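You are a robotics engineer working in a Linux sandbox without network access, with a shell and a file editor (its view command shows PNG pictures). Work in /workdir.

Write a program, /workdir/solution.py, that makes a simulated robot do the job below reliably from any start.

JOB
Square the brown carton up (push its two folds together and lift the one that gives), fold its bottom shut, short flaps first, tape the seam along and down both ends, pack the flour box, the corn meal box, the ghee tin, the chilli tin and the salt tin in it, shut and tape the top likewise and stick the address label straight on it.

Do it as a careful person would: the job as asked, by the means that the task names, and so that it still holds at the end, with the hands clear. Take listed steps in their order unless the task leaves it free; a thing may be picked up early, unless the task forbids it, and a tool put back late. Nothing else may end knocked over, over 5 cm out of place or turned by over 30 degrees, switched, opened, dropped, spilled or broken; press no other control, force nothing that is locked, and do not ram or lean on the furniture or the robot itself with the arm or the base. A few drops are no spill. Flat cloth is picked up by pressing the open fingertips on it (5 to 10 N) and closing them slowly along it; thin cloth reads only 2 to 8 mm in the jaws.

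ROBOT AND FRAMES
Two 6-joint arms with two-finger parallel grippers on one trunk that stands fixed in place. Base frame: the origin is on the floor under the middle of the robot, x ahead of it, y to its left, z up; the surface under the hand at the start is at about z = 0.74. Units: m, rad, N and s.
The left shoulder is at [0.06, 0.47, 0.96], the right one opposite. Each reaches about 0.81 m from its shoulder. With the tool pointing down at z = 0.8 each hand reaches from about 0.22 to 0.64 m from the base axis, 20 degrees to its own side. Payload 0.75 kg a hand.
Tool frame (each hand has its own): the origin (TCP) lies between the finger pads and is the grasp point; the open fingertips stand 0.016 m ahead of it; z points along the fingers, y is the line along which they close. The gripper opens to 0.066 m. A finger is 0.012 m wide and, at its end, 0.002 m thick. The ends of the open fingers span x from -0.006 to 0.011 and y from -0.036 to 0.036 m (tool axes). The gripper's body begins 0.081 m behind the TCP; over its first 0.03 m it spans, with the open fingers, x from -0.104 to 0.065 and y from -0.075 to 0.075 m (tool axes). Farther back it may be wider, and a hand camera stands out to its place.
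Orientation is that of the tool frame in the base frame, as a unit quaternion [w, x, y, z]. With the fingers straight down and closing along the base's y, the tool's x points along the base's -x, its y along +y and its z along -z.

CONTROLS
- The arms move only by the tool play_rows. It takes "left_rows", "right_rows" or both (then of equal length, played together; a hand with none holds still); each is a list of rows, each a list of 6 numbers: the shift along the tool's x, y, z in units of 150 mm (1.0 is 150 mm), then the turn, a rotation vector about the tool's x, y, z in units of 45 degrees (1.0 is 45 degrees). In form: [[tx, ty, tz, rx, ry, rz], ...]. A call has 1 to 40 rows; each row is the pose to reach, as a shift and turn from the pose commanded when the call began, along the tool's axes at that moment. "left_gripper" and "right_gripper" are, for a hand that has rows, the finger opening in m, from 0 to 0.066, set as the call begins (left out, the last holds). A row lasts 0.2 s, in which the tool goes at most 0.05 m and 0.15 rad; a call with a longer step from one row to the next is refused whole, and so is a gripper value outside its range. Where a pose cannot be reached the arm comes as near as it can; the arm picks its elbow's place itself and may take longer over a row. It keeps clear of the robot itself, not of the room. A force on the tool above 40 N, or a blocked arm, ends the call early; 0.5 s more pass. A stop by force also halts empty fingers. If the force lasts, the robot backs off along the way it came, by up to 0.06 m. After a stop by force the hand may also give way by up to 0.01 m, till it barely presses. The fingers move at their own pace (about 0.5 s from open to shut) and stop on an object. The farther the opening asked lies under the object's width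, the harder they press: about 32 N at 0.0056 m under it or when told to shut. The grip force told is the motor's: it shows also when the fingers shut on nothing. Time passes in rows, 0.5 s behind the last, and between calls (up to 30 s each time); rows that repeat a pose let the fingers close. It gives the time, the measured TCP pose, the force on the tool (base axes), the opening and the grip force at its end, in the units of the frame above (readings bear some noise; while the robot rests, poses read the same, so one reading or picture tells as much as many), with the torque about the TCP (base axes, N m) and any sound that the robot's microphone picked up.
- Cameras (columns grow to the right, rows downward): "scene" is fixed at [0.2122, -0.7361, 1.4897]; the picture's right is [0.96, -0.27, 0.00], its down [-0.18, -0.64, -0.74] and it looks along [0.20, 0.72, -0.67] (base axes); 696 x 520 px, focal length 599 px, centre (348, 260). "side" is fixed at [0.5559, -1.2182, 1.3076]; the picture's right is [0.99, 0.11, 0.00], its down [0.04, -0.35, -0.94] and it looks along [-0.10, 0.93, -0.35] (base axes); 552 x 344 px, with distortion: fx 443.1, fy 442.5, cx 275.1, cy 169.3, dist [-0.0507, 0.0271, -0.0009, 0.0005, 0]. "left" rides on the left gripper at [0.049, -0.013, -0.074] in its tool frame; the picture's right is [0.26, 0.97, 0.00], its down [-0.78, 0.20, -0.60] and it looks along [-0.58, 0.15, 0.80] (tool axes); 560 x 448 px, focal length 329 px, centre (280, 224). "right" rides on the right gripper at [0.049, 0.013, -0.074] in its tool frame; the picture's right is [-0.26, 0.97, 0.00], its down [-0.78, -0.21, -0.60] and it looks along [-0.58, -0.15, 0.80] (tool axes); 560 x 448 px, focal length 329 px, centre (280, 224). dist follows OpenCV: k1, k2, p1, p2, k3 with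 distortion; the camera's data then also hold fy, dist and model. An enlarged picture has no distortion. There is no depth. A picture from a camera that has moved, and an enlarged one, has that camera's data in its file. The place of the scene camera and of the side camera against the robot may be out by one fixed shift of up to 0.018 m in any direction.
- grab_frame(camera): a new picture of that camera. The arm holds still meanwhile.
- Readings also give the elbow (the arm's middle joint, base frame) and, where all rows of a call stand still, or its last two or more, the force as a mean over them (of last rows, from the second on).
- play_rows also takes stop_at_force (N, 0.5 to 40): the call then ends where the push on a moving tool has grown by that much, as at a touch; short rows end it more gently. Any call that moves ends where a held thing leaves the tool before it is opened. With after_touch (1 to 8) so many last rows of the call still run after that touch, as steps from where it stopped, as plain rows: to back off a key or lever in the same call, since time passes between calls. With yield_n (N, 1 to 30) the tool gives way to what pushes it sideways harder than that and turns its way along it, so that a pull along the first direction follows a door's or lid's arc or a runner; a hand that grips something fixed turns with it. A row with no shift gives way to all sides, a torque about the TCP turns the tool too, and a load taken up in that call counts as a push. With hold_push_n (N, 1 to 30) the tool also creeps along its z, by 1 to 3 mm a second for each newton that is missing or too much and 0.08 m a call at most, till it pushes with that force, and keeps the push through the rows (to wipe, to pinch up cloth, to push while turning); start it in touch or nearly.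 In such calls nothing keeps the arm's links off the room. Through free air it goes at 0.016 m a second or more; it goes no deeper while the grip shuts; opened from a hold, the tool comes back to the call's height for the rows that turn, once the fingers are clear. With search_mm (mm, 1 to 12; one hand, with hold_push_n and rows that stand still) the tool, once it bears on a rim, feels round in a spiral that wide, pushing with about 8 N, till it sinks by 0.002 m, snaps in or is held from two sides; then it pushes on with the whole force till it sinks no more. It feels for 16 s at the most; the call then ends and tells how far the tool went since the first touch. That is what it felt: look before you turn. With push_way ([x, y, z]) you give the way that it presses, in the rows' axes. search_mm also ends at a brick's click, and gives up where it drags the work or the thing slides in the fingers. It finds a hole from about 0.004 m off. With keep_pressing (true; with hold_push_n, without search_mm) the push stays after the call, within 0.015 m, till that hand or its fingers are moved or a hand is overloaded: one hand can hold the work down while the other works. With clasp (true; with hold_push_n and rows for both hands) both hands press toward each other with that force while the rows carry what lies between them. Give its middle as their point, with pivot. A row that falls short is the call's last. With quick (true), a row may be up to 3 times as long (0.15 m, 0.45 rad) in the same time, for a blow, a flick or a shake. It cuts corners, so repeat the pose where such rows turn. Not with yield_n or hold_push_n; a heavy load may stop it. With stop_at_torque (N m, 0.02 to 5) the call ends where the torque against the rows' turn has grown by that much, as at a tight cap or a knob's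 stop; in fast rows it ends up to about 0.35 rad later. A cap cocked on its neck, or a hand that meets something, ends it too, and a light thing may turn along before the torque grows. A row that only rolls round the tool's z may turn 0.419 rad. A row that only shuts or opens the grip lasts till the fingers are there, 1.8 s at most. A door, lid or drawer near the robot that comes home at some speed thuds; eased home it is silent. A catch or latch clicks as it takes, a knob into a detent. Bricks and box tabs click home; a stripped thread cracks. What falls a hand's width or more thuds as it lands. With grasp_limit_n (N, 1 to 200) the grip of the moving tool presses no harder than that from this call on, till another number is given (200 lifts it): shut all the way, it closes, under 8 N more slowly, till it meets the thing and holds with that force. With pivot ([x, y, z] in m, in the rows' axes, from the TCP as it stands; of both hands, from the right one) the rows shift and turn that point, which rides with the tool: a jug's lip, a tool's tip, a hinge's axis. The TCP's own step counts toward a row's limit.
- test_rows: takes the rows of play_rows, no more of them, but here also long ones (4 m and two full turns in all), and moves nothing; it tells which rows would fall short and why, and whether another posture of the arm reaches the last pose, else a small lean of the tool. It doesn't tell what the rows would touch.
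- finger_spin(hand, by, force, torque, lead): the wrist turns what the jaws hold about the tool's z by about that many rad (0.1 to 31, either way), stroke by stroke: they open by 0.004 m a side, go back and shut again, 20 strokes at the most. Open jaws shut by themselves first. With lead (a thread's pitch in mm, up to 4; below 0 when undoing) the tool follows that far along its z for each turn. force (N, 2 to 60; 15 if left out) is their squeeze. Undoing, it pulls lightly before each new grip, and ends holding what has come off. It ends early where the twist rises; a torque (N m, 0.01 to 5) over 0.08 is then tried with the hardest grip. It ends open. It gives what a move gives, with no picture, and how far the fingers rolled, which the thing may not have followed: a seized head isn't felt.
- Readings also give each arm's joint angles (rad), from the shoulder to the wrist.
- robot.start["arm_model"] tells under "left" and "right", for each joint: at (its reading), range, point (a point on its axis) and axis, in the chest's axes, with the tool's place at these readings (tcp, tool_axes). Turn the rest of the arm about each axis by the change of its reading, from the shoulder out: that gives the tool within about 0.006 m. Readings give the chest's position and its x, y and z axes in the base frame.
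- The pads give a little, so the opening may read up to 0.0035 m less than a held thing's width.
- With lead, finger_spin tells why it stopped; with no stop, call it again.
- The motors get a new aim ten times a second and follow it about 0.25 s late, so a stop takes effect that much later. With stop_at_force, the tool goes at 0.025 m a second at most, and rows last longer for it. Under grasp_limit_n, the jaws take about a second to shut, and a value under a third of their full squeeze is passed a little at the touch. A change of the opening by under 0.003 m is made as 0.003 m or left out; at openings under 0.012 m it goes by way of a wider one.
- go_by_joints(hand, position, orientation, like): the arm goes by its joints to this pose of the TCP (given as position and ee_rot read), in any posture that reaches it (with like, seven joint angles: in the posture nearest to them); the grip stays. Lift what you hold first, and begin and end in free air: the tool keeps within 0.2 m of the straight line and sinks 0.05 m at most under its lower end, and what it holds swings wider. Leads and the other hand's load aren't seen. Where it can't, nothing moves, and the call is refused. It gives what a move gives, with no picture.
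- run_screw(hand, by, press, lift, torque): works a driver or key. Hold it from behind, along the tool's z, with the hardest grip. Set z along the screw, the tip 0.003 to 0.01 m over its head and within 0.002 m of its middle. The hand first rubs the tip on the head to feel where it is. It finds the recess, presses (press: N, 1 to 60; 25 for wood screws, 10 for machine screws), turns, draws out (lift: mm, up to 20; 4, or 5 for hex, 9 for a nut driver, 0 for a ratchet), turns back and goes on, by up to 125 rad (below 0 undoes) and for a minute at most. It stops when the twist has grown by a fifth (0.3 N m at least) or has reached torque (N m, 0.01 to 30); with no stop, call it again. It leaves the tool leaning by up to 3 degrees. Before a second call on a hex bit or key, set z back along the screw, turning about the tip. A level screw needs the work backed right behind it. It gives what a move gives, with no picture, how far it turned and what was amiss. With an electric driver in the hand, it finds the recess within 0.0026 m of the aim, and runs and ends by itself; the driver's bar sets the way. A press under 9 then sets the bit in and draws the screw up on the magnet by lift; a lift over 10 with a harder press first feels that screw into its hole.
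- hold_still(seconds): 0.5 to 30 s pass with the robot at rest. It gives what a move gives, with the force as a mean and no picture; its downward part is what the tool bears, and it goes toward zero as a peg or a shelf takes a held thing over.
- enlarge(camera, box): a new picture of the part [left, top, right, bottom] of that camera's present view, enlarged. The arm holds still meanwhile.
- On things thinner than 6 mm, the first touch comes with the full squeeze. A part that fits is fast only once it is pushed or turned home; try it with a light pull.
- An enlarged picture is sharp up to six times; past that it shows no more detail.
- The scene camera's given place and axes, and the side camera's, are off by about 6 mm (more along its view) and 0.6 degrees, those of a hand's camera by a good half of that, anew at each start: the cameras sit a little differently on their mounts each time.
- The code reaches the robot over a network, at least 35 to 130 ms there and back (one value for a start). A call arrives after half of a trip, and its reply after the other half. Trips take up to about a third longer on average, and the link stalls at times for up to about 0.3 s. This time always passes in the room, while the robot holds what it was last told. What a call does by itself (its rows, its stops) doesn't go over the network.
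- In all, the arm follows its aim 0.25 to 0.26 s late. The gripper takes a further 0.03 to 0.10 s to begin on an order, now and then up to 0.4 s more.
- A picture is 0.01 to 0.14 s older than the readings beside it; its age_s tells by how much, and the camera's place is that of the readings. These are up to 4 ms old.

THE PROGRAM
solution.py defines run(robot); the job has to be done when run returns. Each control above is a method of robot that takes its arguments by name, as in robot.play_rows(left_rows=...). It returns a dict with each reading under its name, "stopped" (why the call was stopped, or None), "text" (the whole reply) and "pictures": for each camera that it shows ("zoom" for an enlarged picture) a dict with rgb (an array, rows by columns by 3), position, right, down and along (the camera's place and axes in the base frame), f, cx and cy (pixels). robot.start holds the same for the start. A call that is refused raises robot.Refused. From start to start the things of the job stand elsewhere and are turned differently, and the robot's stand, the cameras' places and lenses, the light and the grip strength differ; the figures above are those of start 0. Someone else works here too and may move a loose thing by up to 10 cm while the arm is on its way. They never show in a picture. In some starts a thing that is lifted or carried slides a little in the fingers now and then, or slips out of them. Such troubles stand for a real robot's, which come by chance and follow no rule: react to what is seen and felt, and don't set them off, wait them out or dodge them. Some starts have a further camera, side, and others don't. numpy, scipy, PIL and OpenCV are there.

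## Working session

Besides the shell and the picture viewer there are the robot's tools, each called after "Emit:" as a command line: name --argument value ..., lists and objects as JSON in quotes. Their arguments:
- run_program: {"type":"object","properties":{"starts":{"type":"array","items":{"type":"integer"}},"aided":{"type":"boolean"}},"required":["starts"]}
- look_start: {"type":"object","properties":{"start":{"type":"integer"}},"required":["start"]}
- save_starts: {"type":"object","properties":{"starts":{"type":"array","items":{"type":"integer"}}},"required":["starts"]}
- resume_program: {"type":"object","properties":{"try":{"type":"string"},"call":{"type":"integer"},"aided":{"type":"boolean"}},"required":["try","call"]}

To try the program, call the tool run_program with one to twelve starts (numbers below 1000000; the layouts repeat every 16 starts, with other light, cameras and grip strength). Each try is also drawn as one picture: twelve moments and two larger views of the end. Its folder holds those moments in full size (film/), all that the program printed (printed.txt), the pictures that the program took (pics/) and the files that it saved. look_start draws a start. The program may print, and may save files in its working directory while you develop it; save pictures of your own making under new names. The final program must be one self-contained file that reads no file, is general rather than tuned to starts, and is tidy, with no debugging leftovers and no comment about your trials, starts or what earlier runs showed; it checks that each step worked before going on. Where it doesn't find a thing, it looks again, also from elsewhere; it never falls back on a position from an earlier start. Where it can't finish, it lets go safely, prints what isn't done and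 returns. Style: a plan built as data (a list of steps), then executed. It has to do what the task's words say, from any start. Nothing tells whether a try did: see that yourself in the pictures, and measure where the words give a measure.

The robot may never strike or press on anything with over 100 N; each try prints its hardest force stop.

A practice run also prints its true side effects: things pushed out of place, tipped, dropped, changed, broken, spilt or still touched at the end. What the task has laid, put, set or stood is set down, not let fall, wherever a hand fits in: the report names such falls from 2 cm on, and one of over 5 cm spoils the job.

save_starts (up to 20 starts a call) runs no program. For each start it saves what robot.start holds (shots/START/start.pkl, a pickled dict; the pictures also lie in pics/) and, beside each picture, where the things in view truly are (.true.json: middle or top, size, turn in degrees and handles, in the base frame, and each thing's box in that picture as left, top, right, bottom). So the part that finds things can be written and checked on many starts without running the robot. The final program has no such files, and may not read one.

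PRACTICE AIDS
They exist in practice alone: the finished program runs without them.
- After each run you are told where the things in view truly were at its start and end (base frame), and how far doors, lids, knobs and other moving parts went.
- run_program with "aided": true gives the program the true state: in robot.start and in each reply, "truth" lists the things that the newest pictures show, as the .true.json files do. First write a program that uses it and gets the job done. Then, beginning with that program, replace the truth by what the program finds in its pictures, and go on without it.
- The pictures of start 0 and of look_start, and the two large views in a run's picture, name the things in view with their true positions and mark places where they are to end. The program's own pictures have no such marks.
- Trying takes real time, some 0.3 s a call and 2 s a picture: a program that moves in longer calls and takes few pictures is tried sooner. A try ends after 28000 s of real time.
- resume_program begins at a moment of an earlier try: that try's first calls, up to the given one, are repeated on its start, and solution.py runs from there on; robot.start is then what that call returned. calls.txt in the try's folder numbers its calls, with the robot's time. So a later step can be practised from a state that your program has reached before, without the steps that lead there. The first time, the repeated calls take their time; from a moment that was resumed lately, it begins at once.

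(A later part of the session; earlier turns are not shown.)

```bash
cd /workdir/dev; ls -la --time-style=full-iso /workdir/runs/099_start8 /workdir/runs/099_start3 | cut -c24-; ./lg 099_start8 | head -150 | grep -v "spot " | cut -c1-170
```

```text
3:

ent     4096 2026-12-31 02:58:51.238609354 +0000 .
ent     4096 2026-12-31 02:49:18.254585187 +0000 ..
ent     4845 1970-01-01 00:00:00.000000000 +0000 calls.txt
ent     4096 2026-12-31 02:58:51.174609351 +0000 film
ent  1188106 1970-01-01 00:00:00.000000000 +0000 film.png
ent     8958 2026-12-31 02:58:32.982608584 +0000 log.txt
ent     4096 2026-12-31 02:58:30.567645169 +0000 pics
ent      104 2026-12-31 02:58:32.982608584 +0000 printed.txt
ent   101675 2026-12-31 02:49:18.261723009 +0000 solution.py
ent    91649 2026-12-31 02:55:09.334599994 +0000 states.pkl
ent 12900974 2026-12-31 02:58:30.606608484 +0000 views.pkl

8:

ent     4096 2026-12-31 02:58:38.854608832 +0000 .
ent     4096 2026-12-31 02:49:18.254585187 +0000 ..
ent     4739 1970-01-01 00:00:00.000000000 +0000 calls.txt
ent     4096 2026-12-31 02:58:38.822608830 +0000 film
ent  1303939 1970-01-01 00:00:00.000000000 +0000 film.png
ent     7994 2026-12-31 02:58:20.026608038 +0000 log.txt
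ent     4096 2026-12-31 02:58:19.828529648 +0000 pics
ent       98 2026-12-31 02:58:20.026608038 +0000 printed.txt
ent   101675 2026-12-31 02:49:18.096001561 +0000 solution.py
ent    91908 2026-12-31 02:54:58.026599518 +0000 states.pkl
ent 12637436 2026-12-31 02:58:19.866608031 +0000 views.pkl
/workdir/runs/099_start8
== 0 find the carton (call 0, 0 s, view 0)
   calibrated [ 0.437  0.105 -1.566] 0.99 2706 [6,1,0,-51,20,37,-2,-1,-1,1,1,1] [7,4,-10,9,-2,65,-5,-2,1,1,-1,-1]
   flat off by [-1,4] 0.3
   edge -0.2199999999999998 497.23444747924805 21.97932182252407
== 1 find the other things (call 39, 79 s, view 16)
   edge 0.7310000000000002 27.0 2.0
== 2 make room (call 53, 109 s, view 22)
   site [395,100] -95 [189,14,90,50,75,23]
   site [365,-10] 155 [48,16,90,44,19,40]
   site [360,-10] 90 [36,98,50,145,100,36]
   site [385,50] 140 [19,27,90,15,20,19]
   site [385,50] 150 [93,18,110,32,63,56]
   site [380,30] 160 [13,110,81,37,62]
== 3 square the carton up (call 53, 109 s, view 22)
    slid L[-6,-4,-3] g=0.0 R[-7,0,-7] g=0.0 C[410,172,742] y-94 t0 L=2
   measure [399,101] [-95.1] 0.98 411 views 22
   flat off by [-2,4] -0.1
    to2 span=353 slack=4 L[0,2,0] g=39.7 R[3,-3,-1] g=17.4 C[409,173,742] y-95 t0 L=2
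    to10 span=351 slack=5 L[0,3,0] g=39.7 R[3,-3,-1] g=19.5 C[409,172,742] y-95 t0 L=10
    to35 span=340 slack=3 L[1,1,1] g=40.0 R[4,-2,-2] g=16.7 C[407,165,742] y-95 t0 L=36
    to45 span=331 slack=1 L[2,3,1] g=40.0 R[5,1,0] g=16.4 C[404,147,743] y-95 t1 L=45
    to92 span=250 slack=2 L[2,2,0] g=40.0 R[7,-1,-2] g=15.8 C[392,31,746] y-96 t3 L=94
    press L[2,2,0] g=40.0 R[7,-1,-1] g=15.2 C[392,31,747] y-96 t3 L=96
    over L[1,-4,-2] g=40.0 R[1,4,-6] g=16.1 C[398,29,742] y-95 t0
    back L[1,-4,-4] g=40.0 R[2,3,-1] g=15.5 C[396,18,742] y-95 t0
    free L[0,-4,-5] g=40.0 R[4,7,0] g=15.8 C[396,18,742] y-95 t0 L=92
   measure [396,24] [-94.8  -1.4] 0.9 272 views 24
    tube C[396,18,742] y-95 t0 L=92
== 4 stand it bottom up (call 85, 193 s, view 26)
    clasp L[1,-2,0] g=41.8 R[1,0,-1] g=41.8 C[403,21,742] y-95 t0 L=90
    over L[-2,-2,0] g=41.8 R[0,0,2] g=41.8 C[285,-13,876] y-90 t90 L=90
    down L[-4,-2,-8] g=41.8 R[-4,0,-4] g=41.8 C[287,-13,866] y-90 t90 L=89
   measure [364,-9] [91.5 -1.2 -0.7  1.1 -1.3  0.3] 0.86 276 views 26
   box off by [1,5] 1.5
     C[285,-13,866] y-90 t90 L=89
== 5 fold the bottom's short flaps (call 102, 241 s, view 28)
    150 3.6 [-2,-1,1] 3.4 [-1,2,-1] C[285,-14,866] y-89 t90 L=89 Lb=148 Rb=146
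    off C[286,-15,866] y-89 t90 L=89 Lb=90 Rb=89
   measure [363,-11] [91.4  0.8 -1.2 88.  87.9  0.7] 0.94 384 views 28
   box off by [0,3] 0.4
     C[286,-15,866] y-89 t90 L=89 Lb=90 Rb=89
== 6 fold the bottom's long flaps (call 130, 296 s, view 30)
    pinch L[-1,0,0] g=2.5 C[286,-15,866] y-89 t90 L=89 Lb=90 Rb=89
    over L[0,-1,1] g=2.5 Bb=-2 C[330,-79,869] y-25 t87 L=89 Lb=90 Rb=89
    down L[0,0,-1] g=2.5 C[328,-83,867] y-25 t90 L=89 Lb=90 Rb=89
   measure [363,-11] [154.3   0.4  -1.   87.9  87.9   0.5] 0.97 333 views 30
   box off by [0,4] -0.7
     C[329,-84,866] y-25 t90 L=89 Lb=90 Rb=89
    90 7.5 [-2,1,-6] 9.8 [-1,0,-5] Bb=90 C[328,-85,866] y-26 t90 Fb=90 L=89 Lb=90 Rb=90
    90 10.0 [-2,0,-6] 12.4 [-1,0,-5] Bb=90 C[328,-85,866] y-26 t90 Fb=90 L=89 Lb=90 Rb=90
    off Bb=53 C[328,-85,866] y-26 t90 Fb=53 L=89 Lb=90 Rb=89
   measure [363,-13] [154.1  52.3  51.7  88.   87.9   1. ] 0.95 293 views 32
   box off by [0,3] 0.1
     Bb=53 C[328,-85,866] y-26 t90 Fb=53 L=89 Lb=90 Rb=89
== 7 tape the bottom (call 164, 368 s, view 34)
      track tape gun [1,-2] -0.3 0.87 130 view 35
    shut R[-2,-2,-1] g=21.7
   gun in hand: handle off [0,-5,-1] roller off [0,-4,-3] turn [-0.1  0.6  0.2] gap 22
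   gun in hand: handle off [2,-5,-2] roller off [2,-4,-7] turn [1.8 1.2 0.2] gap 22
    pressed L[1,1,-6] g=36.3 Bb=82 C[338,-70,866] y-25 t90 Fb=83 L=88 Lb=90 Rb=89
   box off by [-9,-12] -0.9
     Bb=82 C[338,-70,866] y-25 t90 Fb=83 L=88 Lb=90 Rb=89
   gun in hand: handle off [3,4,3] roller off [3,7,3] turn [-0.3  0.3  1. ] gap 22
      (-0.1216, -0.055, -4) [-118,-1,-52] 22 true [-122,9,-55] axis [ 0.15  0.99 -0.02] phi -4 box [-3,-15] 0.9
      (-0.1216, -0.055, -4) [-97,-4,-50] 23 true [-121,20,-58] axis [-0.04  1.    0.02] phi 0 box [-3,-15] 0.9
      (-0.1216, -0.04, -4) [-94,-6,-31] 23 true [-122,25,-39] axis [-0.08  1.    0.03] phi 1 box [-3,-15] 0.9
      (-0.1216, -0.01, -4) [-94,-7,1] 23 true [-123,25,-6] axis [-0.1   0.99  0.04] phi 1 box [-3,-15] 0.9
      (-0.122, -0.002, 2) [-90,-10,11] 23 true [-116,25,6] axis [-0.09  0.99  0.05] phi 5 box [-3,-15] 0.9
      (-0.118, 0.022, 15) [-111,-4,28] 22 true [-116,19,24] axis [0.03 1.   0.  ] phi 15 box [-3,-15] 0.9
      (-0.095, 0.016, 16) [-105,4,17] 22 true [-111,27,14] axis [0.03 1.   0.02] phi 18 box [-3,-15] 0.9
      (-0.045, 0.016, 12) [-89,17,9] 23 true [-113,41,8] axis [-0.01  1.    0.07] phi 23 box [-3,-15] 0.9
    beside L[0,-2,-4] g=50.5 Bb=90 C[282,-37,866] y-29 t90 Fb=53 Lb=90 Rb=90
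   box off by [40,-43] 3.1
     Bb=90 C[282,-37,866] y-29 t90 Fb=53 Lb=90 Rb=90
      (0.1, 0.016, 32) [107,5,10] 22 true [19,37,4] axis [-0.17  0.98  0.05] phi 31 box [70,-19] -9.1
      (0.128, 0.01, 52) [119,-7,14] 22 true [33,24,10] axis [-0.27  0.96  0.03] phi 51 box [70,-19] -9.1
      (0.128, -0.004, 58) [111,-14,18] 22 true [24,14,16] axis [-0.37  0.93  0.03] phi 60 box [70,-19] -9.1
      (0.122, 0, 58) [73,-12,17] 22 true [-13,12,14] axis [-0.31  0.95  0.05] phi 61 box [70,-19] -9.1
      (0.122, -0.045, 58) [67,-24,4] 22 true [-23,-5,14] axis [-0.37  0.92  0.1 ] phi 70 box [70,-18] -9.1
      (0.14, -0.04, 58) [101,-16,7] 22 true [7,3,22] axis [-0.42  0.9   0.12] phi 69 box [70,-18] -9.1
    away R[-3,2,-7] g=22.0 Bb=90 C[262,-27,866] y-35 t90 Fb=-36 Lb=92 Rb=95
   gun in hand: handle off [13,1,2] roller off [10,-13,8] turn [ 0.2 -1.8 -4.4] gap 22
   measure [341,10] [142.2  90.2  86.8  90.   90.   -1.4] 0.24 87 views 36
   measure [303,36] [143.6  88.4 -36.9 -69.9  90.   -2.1] 0.67 194 views 36
   measure [303,36] [143.6  91.4 -36.1  80.1  90.   -2. ] 0.77 211 views 36
   box off by [-1,4] -0.4
     Bb=53 C[260,-31,866] y-36 t90 Fb=-35 L=91 Lb=90 Rb=89
   taped? False [np.float64(0.1), np.float64(0.1)] 0.0 [ 91. -36.  80.  90.]
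   CHECK FAILED tape the bottom
call last):
  File "solution.py", line 2074, in run
    carry_out(job, step)
    ~~~~~~~~~^^^^^^^^^^^
  File "solution.py", line 1953, in carry_out
    step.act(job)
    ~~~~~~~~^^^^^
  File "solution.py", line 1683, in tape_bottom
    tape(job, HIGH)
    ~~~~^^^^^^^^^^^
  File "solution.py", line 1633, in tape
    take_gun(job, [B @ gun_at(top, *place) @ SAGGED for place in [(-0.16, 0.06, 12)] + GUN_PLACES])
    ~~~~~~~~^^^^^^^^^^^^^^^^^^^^^^^^^^^^^^^^^^^^^^^^^^^^^^^^^^^^^^^^^^^^^^^^^^^^^^^^^^^^^^^^^^^^^^^
  File "solution.py", line 1563, in take_gun
    job.ready(R, [shifted(T, 0.2 * UP), backed(T, 0.06), T, shifted(T, 0.28 * UP)] + then)
    ~~~~~~~~~^^^^^^^^^^^^^^^^^^^^^^^^^^^^^^^^^^^^^^^^^^^^^^^^^^^^^^^^^^^^^^^^^^^^^^^^^^^^^
  File "solution.py", line 354, in ready
    raise Trouble(f"the {arm.name} arm cannot reach its work")
<run_path>.Trouble: the right arm cannot reach its work
```

```bash
cd /workdir/dev; ./lg 099_start3 | head -120 | grep -v "spot " | cut -c1-170 | tail -75
```

```text
     C[286,2,866] y-89 t90 L=89
== 5 fold the bottom's short flaps (call 102, 249 s, view 28)
    150 3.6 [0,1,0] 3.3 [0,1,1] C[286,1,866] y-89 t90 L=89 Lb=144 Rb=148
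    off C[287,1,866] y-89 t90 L=89 Lb=88 Rb=90
   measure [361,-2] [91.2  2.  -1.8 88.  88.   1.2] 0.95 374 views 28
   box off by [-2,-3] 0.2
     C[287,1,866] y-89 t90 L=89 Lb=88 Rb=90
== 6 fold the bottom's long flaps (call 130, 305 s, view 30)
    pinch L[0,1,0] g=2.4 C[288,0,866] y-89 t90 L=89 Lb=88 Rb=90
    over L[1,0,2] g=2.4 Bb=-2 C[333,-63,868] y-25 t87 L=89 Lb=88 Rb=90
    down L[0,1,-1] g=2.4 C[331,-66,867] y-25 t90 L=88 Lb=88 Rb=90
   measure [362,0] [154.6   1.4   0.5  88.1  88.    1.2] 0.91 320 views 30
   box off by [-3,-2] -0.4
     C[331,-66,866] y-25 t90 L=88 Lb=88 Rb=90
    90 6.8 [-1,1,-5] 9.2 [-1,-3,-5] Bb=90 C[330,-66,866] y-25 t90 Fb=90 L=88 Lb=90 Rb=90
    90 8.7 [-1,1,-5] 11.7 [-1,-1,-5] Bb=90 C[330,-66,866] y-25 t90 Fb=90 L=88 Lb=90 Rb=90
    off Bb=53 C[330,-67,866] y-25 t90 Fb=53 L=88 Lb=89 Rb=90
   measure [362,-1] [154.4  53.3  52.7  88.   88.    1.7] 0.97 307 views 32
   box off by [-3,-2] -0.6
     Bb=53 C[330,-67,866] y-25 t90 Fb=53 L=88 Lb=89 Rb=90
== 7 tape the bottom (call 164, 380 s, view 34)
      track tape gun [1,-1] -0.3 0.85 132 view 35
      STOPPED stopped in row 1 (right hand): the force on the tool passed its limit at 40 N (the readings are from after the 404.3
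    shut R[0,0,0] g=31.5
   gun in hand: handle off [4,1,-1] roller off [4,0,-3] turn [-0.4  0.7 -0.4] gap 32
      track tape gun [1,-1] -0.4 0.82 125 view 37
    shut R[-3,-6,-3] g=21.8
   gun in hand: handle off [4,2,-3] roller off [4,4,-6] turn [-0.7  1.2  0.5] gap 22
   gun in hand: handle off [3,2,-2] roller off [3,4,2] turn [ 1.  -1.3  0.5] gap 22
    pressed L[3,-1,1] g=34.3 Bb=90 C[329,-67,866] y-25 t90 Fb=90 L=87 Lb=90 Rb=90
   box off by [-3,-2] -0.6
     Bb=90 C[329,-67,866] y-25 t90 Fb=90 L=87 Lb=90 Rb=90
   gun in hand: handle off [1,2,-4] roller off [1,4,-1] turn [ 1.  -1.2  0.7] gap 22
      (-0.1216, -0.055, -4) [-119,-2,-53] 22 true [-123,-2,-54] axis [ 0.07  1.   -0.  ] phi -4 box [-2,-3] 0.6
      (-0.1216, -0.055, -4) [-97,-7,-50] 24 true [-123,4,-58] axis [-0.05  1.    0.03] phi 1 box [-2,-3] 0.6
      heard rip 458.3
      (-0.1216, -0.04, -4) [-96,-10,-32] 23 true [-125,4,-39] axis [-0.07  1.    0.04] phi 2 box [-2,-3] 0.6
      heard rip 459.9
      (-0.1216, -0.01, -4) [-94,-10,2] 23 true [-123,8,-4] axis [-0.09  0.99  0.05] phi 2 box [-2,-3] 0.6
      heard rip 461.3
      (-0.122, -0.002, 2) [-93,-12,10] 23 true [-120,11,6] axis [-0.13  0.99  0.07] phi 6 box [-2,-3] 0.6
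      (-0.118, 0.022, 15) [-111,-6,28] 22 true [-116,4,25] axis [0.03 1.   0.02] phi 15 box [-2,-3] 0.6
      (-0.095, 0.016, 16) [-87,-2,15] 22 true [-91,8,13] axis [0.02 1.   0.03] phi 16 box [-2,-3] 0.6
      heard rip 466.9
      (-0.045, 0.016, 12) [-52,4,15] 22 true [-57,11,12] axis [0.03 1.   0.04] phi 14 box [-2,-3] 0.6
    beside L[-4,-2,-3] g=49.6 Bb=90 C[330,-66,866] y-25 t90 Fb=90 L=87 Lb=90 Rb=90
   box off by [-4,-3] -0.6
     Bb=90 C[330,-66,866] y-25 t90 Fb=90 L=87 Lb=90 Rb=90
      heard rip, rip, rip, rip, rip 482.8
      (0.1, 0.016, 32) [102,2,15] 22 true [97,7,12] axis [0.03 1.   0.02] phi 32 box [-2,-5] 0.6
      (0.128, 0.01, 52) [135,-6,3] 22 true [131,2,1] axis [-0.09  1.    0.02] phi 50 box [-2,-5] 0.6
      (0.128, -0.004, 58) [124,-12,-4] 22 true [124,-3,-10] axis [-0.16  0.99  0.  ] phi 56 box [-2,-5] 0.6
      heard rip 489.1
      (0.122, 0, 58) [110,-15,3] 23 true [121,-3,-14] axis [-0.06  1.   -0.07] phi 53 box [-2,-4] 0.6
      heard rip 491.1
      (0.122, -0.045, 58) [109,-18,-36] 23 true [121,-1,-56] axis [-0.02  1.   -0.09] phi 52 box [-2,-4] 0.6
      (0.14, -0.04, 58) [141,-5,-33] 23 true [152,12,-51] axis [-0.04  1.   -0.09] phi 52 box [-2,-4] 0.6
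      heard snap 496.6
    away R[0,-1,-3] g=22.6 Bb=90 C[330,-67,866] y-25 t90 Fb=90 L=87 Lb=90 Rb=90
   gun in hand: handle off [5,-3,0] roller off [-1,-23,12] turn [ 8.3 -6.1 -6.1] gap 23
      NOTE right hand out of reach, approached as far as the arm can row 2 (row 2: the arm would meet the robot's body; short by 0.019 m and 0.0 rad)
      ANCHOR right [-28,0,181]
      REFUSED it found no way there; nothing moved
      NOTE right hand out of reach, approached as far as the arm can row 1 (row 1: the arm would meet the robot's body; short by 0.018 m and 0.07 rad)
      ANCHOR right [-18,2,67]
      REFUSED it found no way there; nothing moved
      NOTE right hand out of reach, approached as far as the arm can row 1 (row 1: the arm would meet the robot's body; short by 0.024 m and 0.087 rad)
      ANCHOR right [-19,3,73]
      REFUSED it found no way there; nothing moved
      NOTE right hand out of reach, approached as far as the arm can row 1 (row 1: the arm would meet the robot's body; short by 0.025 m and 0.087 rad)
      ANCHOR right [-19,3,73]
      REFUSED it found no way there; nothing moved
t call last):
  File "solution.py", line 2074, in run
    carry_out(job, step)
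```

View /workdir/runs/099_start3/film.png

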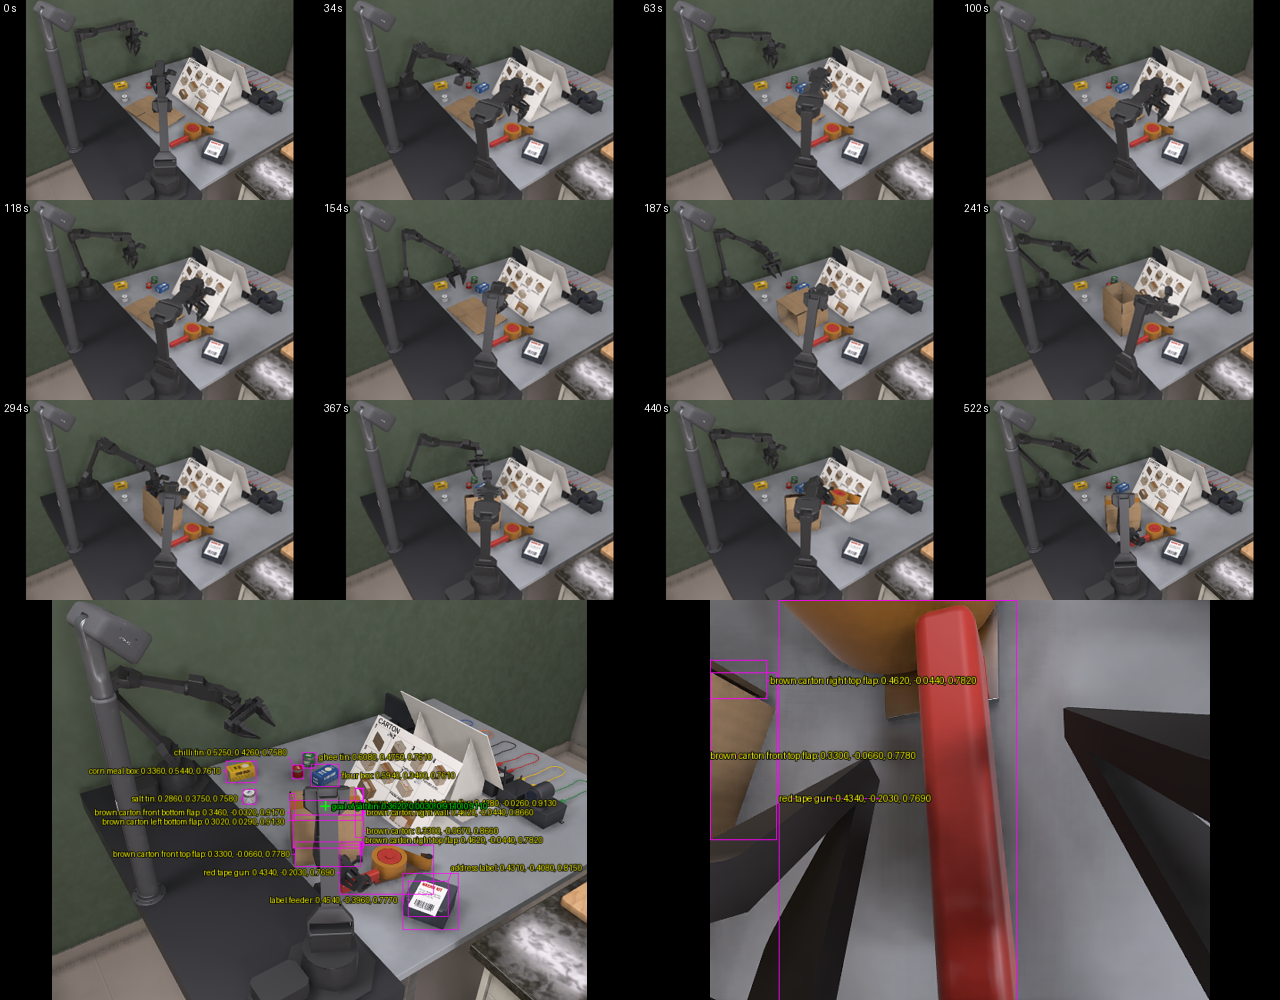

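```bash
cd /workdir/runs/099_start3; sed -n '165,232p' calls.txt | tr '\n' ';'; ls film pics | head -40; cat /workdir/dev/dry.py /workdir/dev/dryhook.py
```

```text
165 384.3 s play_rows;166 388.2 s play_rows;167 388.3 s grab_frame;168 397.2 s play_rows;169 399.6 s play_rows;170 401.4 s play_rows;171 401.5 s grab_frame;172 403.4 s play_rows;173 404.3 s play_rows;174 405.5 s play_rows;175 408.1 s play_rows;176 417.0 s play_rows;177 419.8 s play_rows;178 419.9 s grab_frame;179 428.9 s play_rows;180 431.4 s play_rows;181 433.3 s play_rows;182 433.4 s grab_frame;183 435.2 s play_rows;184 437.2 s play_rows;185 440.2 s play_rows;186 442.4 s play_rows;187 443.5 s play_rows;188 445.3 s play_rows;189 446.9 s play_rows;190 448.1 s play_rows;191 452.7 s play_rows;192 454.7 s play_rows;193 455.9 s play_rows;194 457.1 s play_rows;195 458.3 s play_rows;196 459.9 s play_rows;197 461.3 s play_rows;198 463.7 s play_rows;199 465.3 s play_rows;200 466.9 s play_rows;201 468.1 s play_rows;202 470.9 s play_rows;203 474.1 s play_rows;204 475.2 s play_rows;205 476.6 s play_rows;206 482.8 s play_rows;207 486.1 s play_rows;208 487.9 s play_rows;209 489.1 s play_rows;210 491.1 s play_rows;211 493.0 s play_rows;212 496.6 s play_rows;213 497.7 s play_rows;214 499.5 s play_rows;215 504.9 s play_rows;216 506.7 s play_rows;217 507.7 s play_rows;218 509.1 s play_rows;219 510.1 s play_rows;220 511.5 s play_rows;221 518.4 s play_rows;222 518.5 s grab_frame;223 519.4 s play_rows;224 520.4 s play_rows;225 521.4 s play_rows;film:
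00_0s.png
01_34s.png
02_63s.png
03_100s.png
04_118s.png
05_154s.png
06_187s.png
07_241s.png
08_294s.png
09_367s.png
10_440s.png
11_522s.png

pics:
000_left.json
000_left.png
000_right.json
000_right.png
000_scene.json
000_scene.png
000_side.json
000_side.png
006_left.json
006_left.png
010_right.json
010_right.png
014_left.json
014_left.png
016_left.json
016_left.png
019_left.json
019_left.png
022_left.json
022_left.png
024_left.json
024_left.png
026_left.json
026_left.png
029_left.json
"""dry.py START... : runs /workdir/solution.py on a stand-in robot that only follows its aims"""
import sys, pickle, glob, json, os, numpy as np
from scipy.spatial.transform import Rotation
class Fake:
    class Refused(Exception): pass
    def __init__(s, k):
        s.start = pickle.load(open(f'/workdir/shots/{k}/start.pkl', 'rb')); T = {}
        for f in glob.glob(f'/workdir/shots/{k}/pics/*.true.json'):
            for t in json.load(open(f))['things']: T[t['name']] = t
        s.start['truth'] = list(T.values()); s.r = dict(s.start); s.n = s.pics = s.rows = 0; s.dry = True; s.k = k
    def reply(s, **more):
        s.n += 1; r = dict(s.r); r.update(stopped=None, text='', heard=None, pictures={}); r['clock'] = s.r['clock'] + 0.7
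        for a in s.bot.arms:
            q, miss = a.ik(a.aim, a.q_aim)
            step = len([l for l in open('log.txt') if l.startswith('==')]) + 1 if miss > 1e-3 else 0
            if miss > 1e-3 and step not in s.__dict__.setdefault('told', set()): s.told.add(step); print(step, 'DRY: unreachable', a.name, round(miss, 3), np.round(a.aim[:3, 3], 3), np.round(q, 2))
            T = a.fk(q)[0]; x, y, z, w = Rotation.from_matrix(T[:3, :3]).as_quat()
            r[a.name + '_position'] = T[:3, 3].tolist(); r[a.name + '_ee_rot'] = [w, x, y, z]; r[a.name + '_joint angles'] = list(q[:2]) + [0] + list(q[2:])
        r.update(more); s.r = r; return r
    def play_rows(s, **k):
        more = {}
        for n in ('left', 'right'):
            if n + '_rows' in k:
                R = np.array([[0] * 6] + k[n + '_rows']); assert 1 < len(R) <= 41
                assert np.linalg.norm(np.diff(R[:, :3], axis=0), axis=1).max() * 0.15 <= 0.05
                Q = Rotation.from_rotvec(R[:, 3:] * np.pi / 4); assert (Q[:-1].inv() * Q[1:]).magnitude().max() <= 0.15
                rows = len(R) - 1
            if n + '_gripper' in k: assert 0 <= k[n + '_gripper'] <= 0.066, k[n + '_gripper']; more[n + '_finger_gap'] = max(k[n + '_gripper'], 0.002)
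        s.rows += rows; s.r['clock'] += 0.2 * rows
        return s.reply(**more)
    def go_by_joints(s, **k): s.r['clock'] += 1; return s.reply()
    def hold_still(s, seconds): return s.reply()
    def test_rows(s, **k): return s.reply()
    def grab_frame(s, camera): s.pics += 1; return dict(pictures={camera: s.start['pictures'][camera]}, truth=s.start['truth'], stopped=None, text='')
    def enlarge(s, camera, box): s.pics += 1; return dict(pictures={'zoom': s.start['pictures'][camera]}, truth=s.start['truth'], stopped=None, text='')
os.makedirs('/tmp/dry', exist_ok=True); os.chdir('/tmp/dry')
for k in sys.argv[1:]:
    G = {'__name__': 'solution'}; exec(compile(open('/workdir/solution.py').read() + open('/workdir/dev/dryhook.py').read(), 'solution.py', 'exec'), G)
    f = Fake(int(k)); G['run'](f); L = open('log.txt').read(); print(f'start {k}: {f.n} calls, {f.r["clock"]:.0f} s', len([l for l in L.splitlines() if 'aside' in l]), [l for l in L.splitlines() if l.startswith('==')][-1][:30])

def dry_hook(job):
    """stand-ins for everything that needs the real world"""
    G = globals()
    EDGE=[.27,.261,.175,.22,.28,.27,.22,.165,.18,.27,.18,.335,.228,.255,.318,.273]
    GUN={0:(.53,-.24,0),1:(.478,-.258,2),2:(.384,-.151,10),3:(.424,-.199,0),4:(.47,-.2,10),5:(.51,-.235,10),6:(.40,-.21,20),7:(.40,-.27,5),8:(.506,-.183,-1),9:(.51,-.24,15),10:(.47,-.25,0),11:(.6,-.18,3),12:(.515,-.269,-1),13:(.48,-.25,15),14:(.534,-.151,10),15:(.463,-.239,16)}
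    i = job.robot.r.k
    c = true('brown carton') or dict(centre=[.376,.085],yaw=-91); y = rad(c['yaw'])
    job.box = level([*(np.array(c['centre'][:2])+0.075*heading(y)[:2]),TABLE],y); job.near=max(EDGE[i],0.17); job.far=max(job.near+0.36,at(job.box,FLAT)[...,0].max()); job.left=0.62
    for n in GOODS:
        t = true(n) or dict(centre=[0.45,0.45],yaw=0); job.spots[n] = level([*t['centre'][:2],TABLE],rad(t['yaw']+90))
    g=GUN[i]; job.spots['tape gun']=level([*g[:2],TABLE],rad(g[2])); t=true('address label'); job.spots['label']=level([*t['centre'][:2],TABLE],rad(t['yaw']+90))
    job.park(); G['FIRST'] = 2
    G['find'] = lambda name, views, allowed: job.spots[name] if views else None
    G['track'] = lambda name, view, F: F
    G['swing'] = lambda score, x, hinges: x; G['coverage'] = lambda *a: 0; G['PLAN'] = [s._replace(worked=lambda job: True) if 'tape' in s.name or 'label' in s.name else s for s in PLAN]
    G['shows'] = G['holds'] = G['holds_gun'] = lambda *a: True
    for k in ('check_flat', 'check_spot', 'check_box', 'check_gun', 'check_roller', 'check_label', 'state', 'brief'): G[k] = lambda *a, **k: 0
    G['fit'] = lambda shape, guess, *a, **k: (np.array(guess, float), 1.0, 100)
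    G['cardboard'] = lambda v: v
    class V:
        n = 0; rgb = np.zeros((2, 2, 3), np.uint8); f = centre = reading = q = mount = 0
    Job.view = lambda s, arm: V()
```

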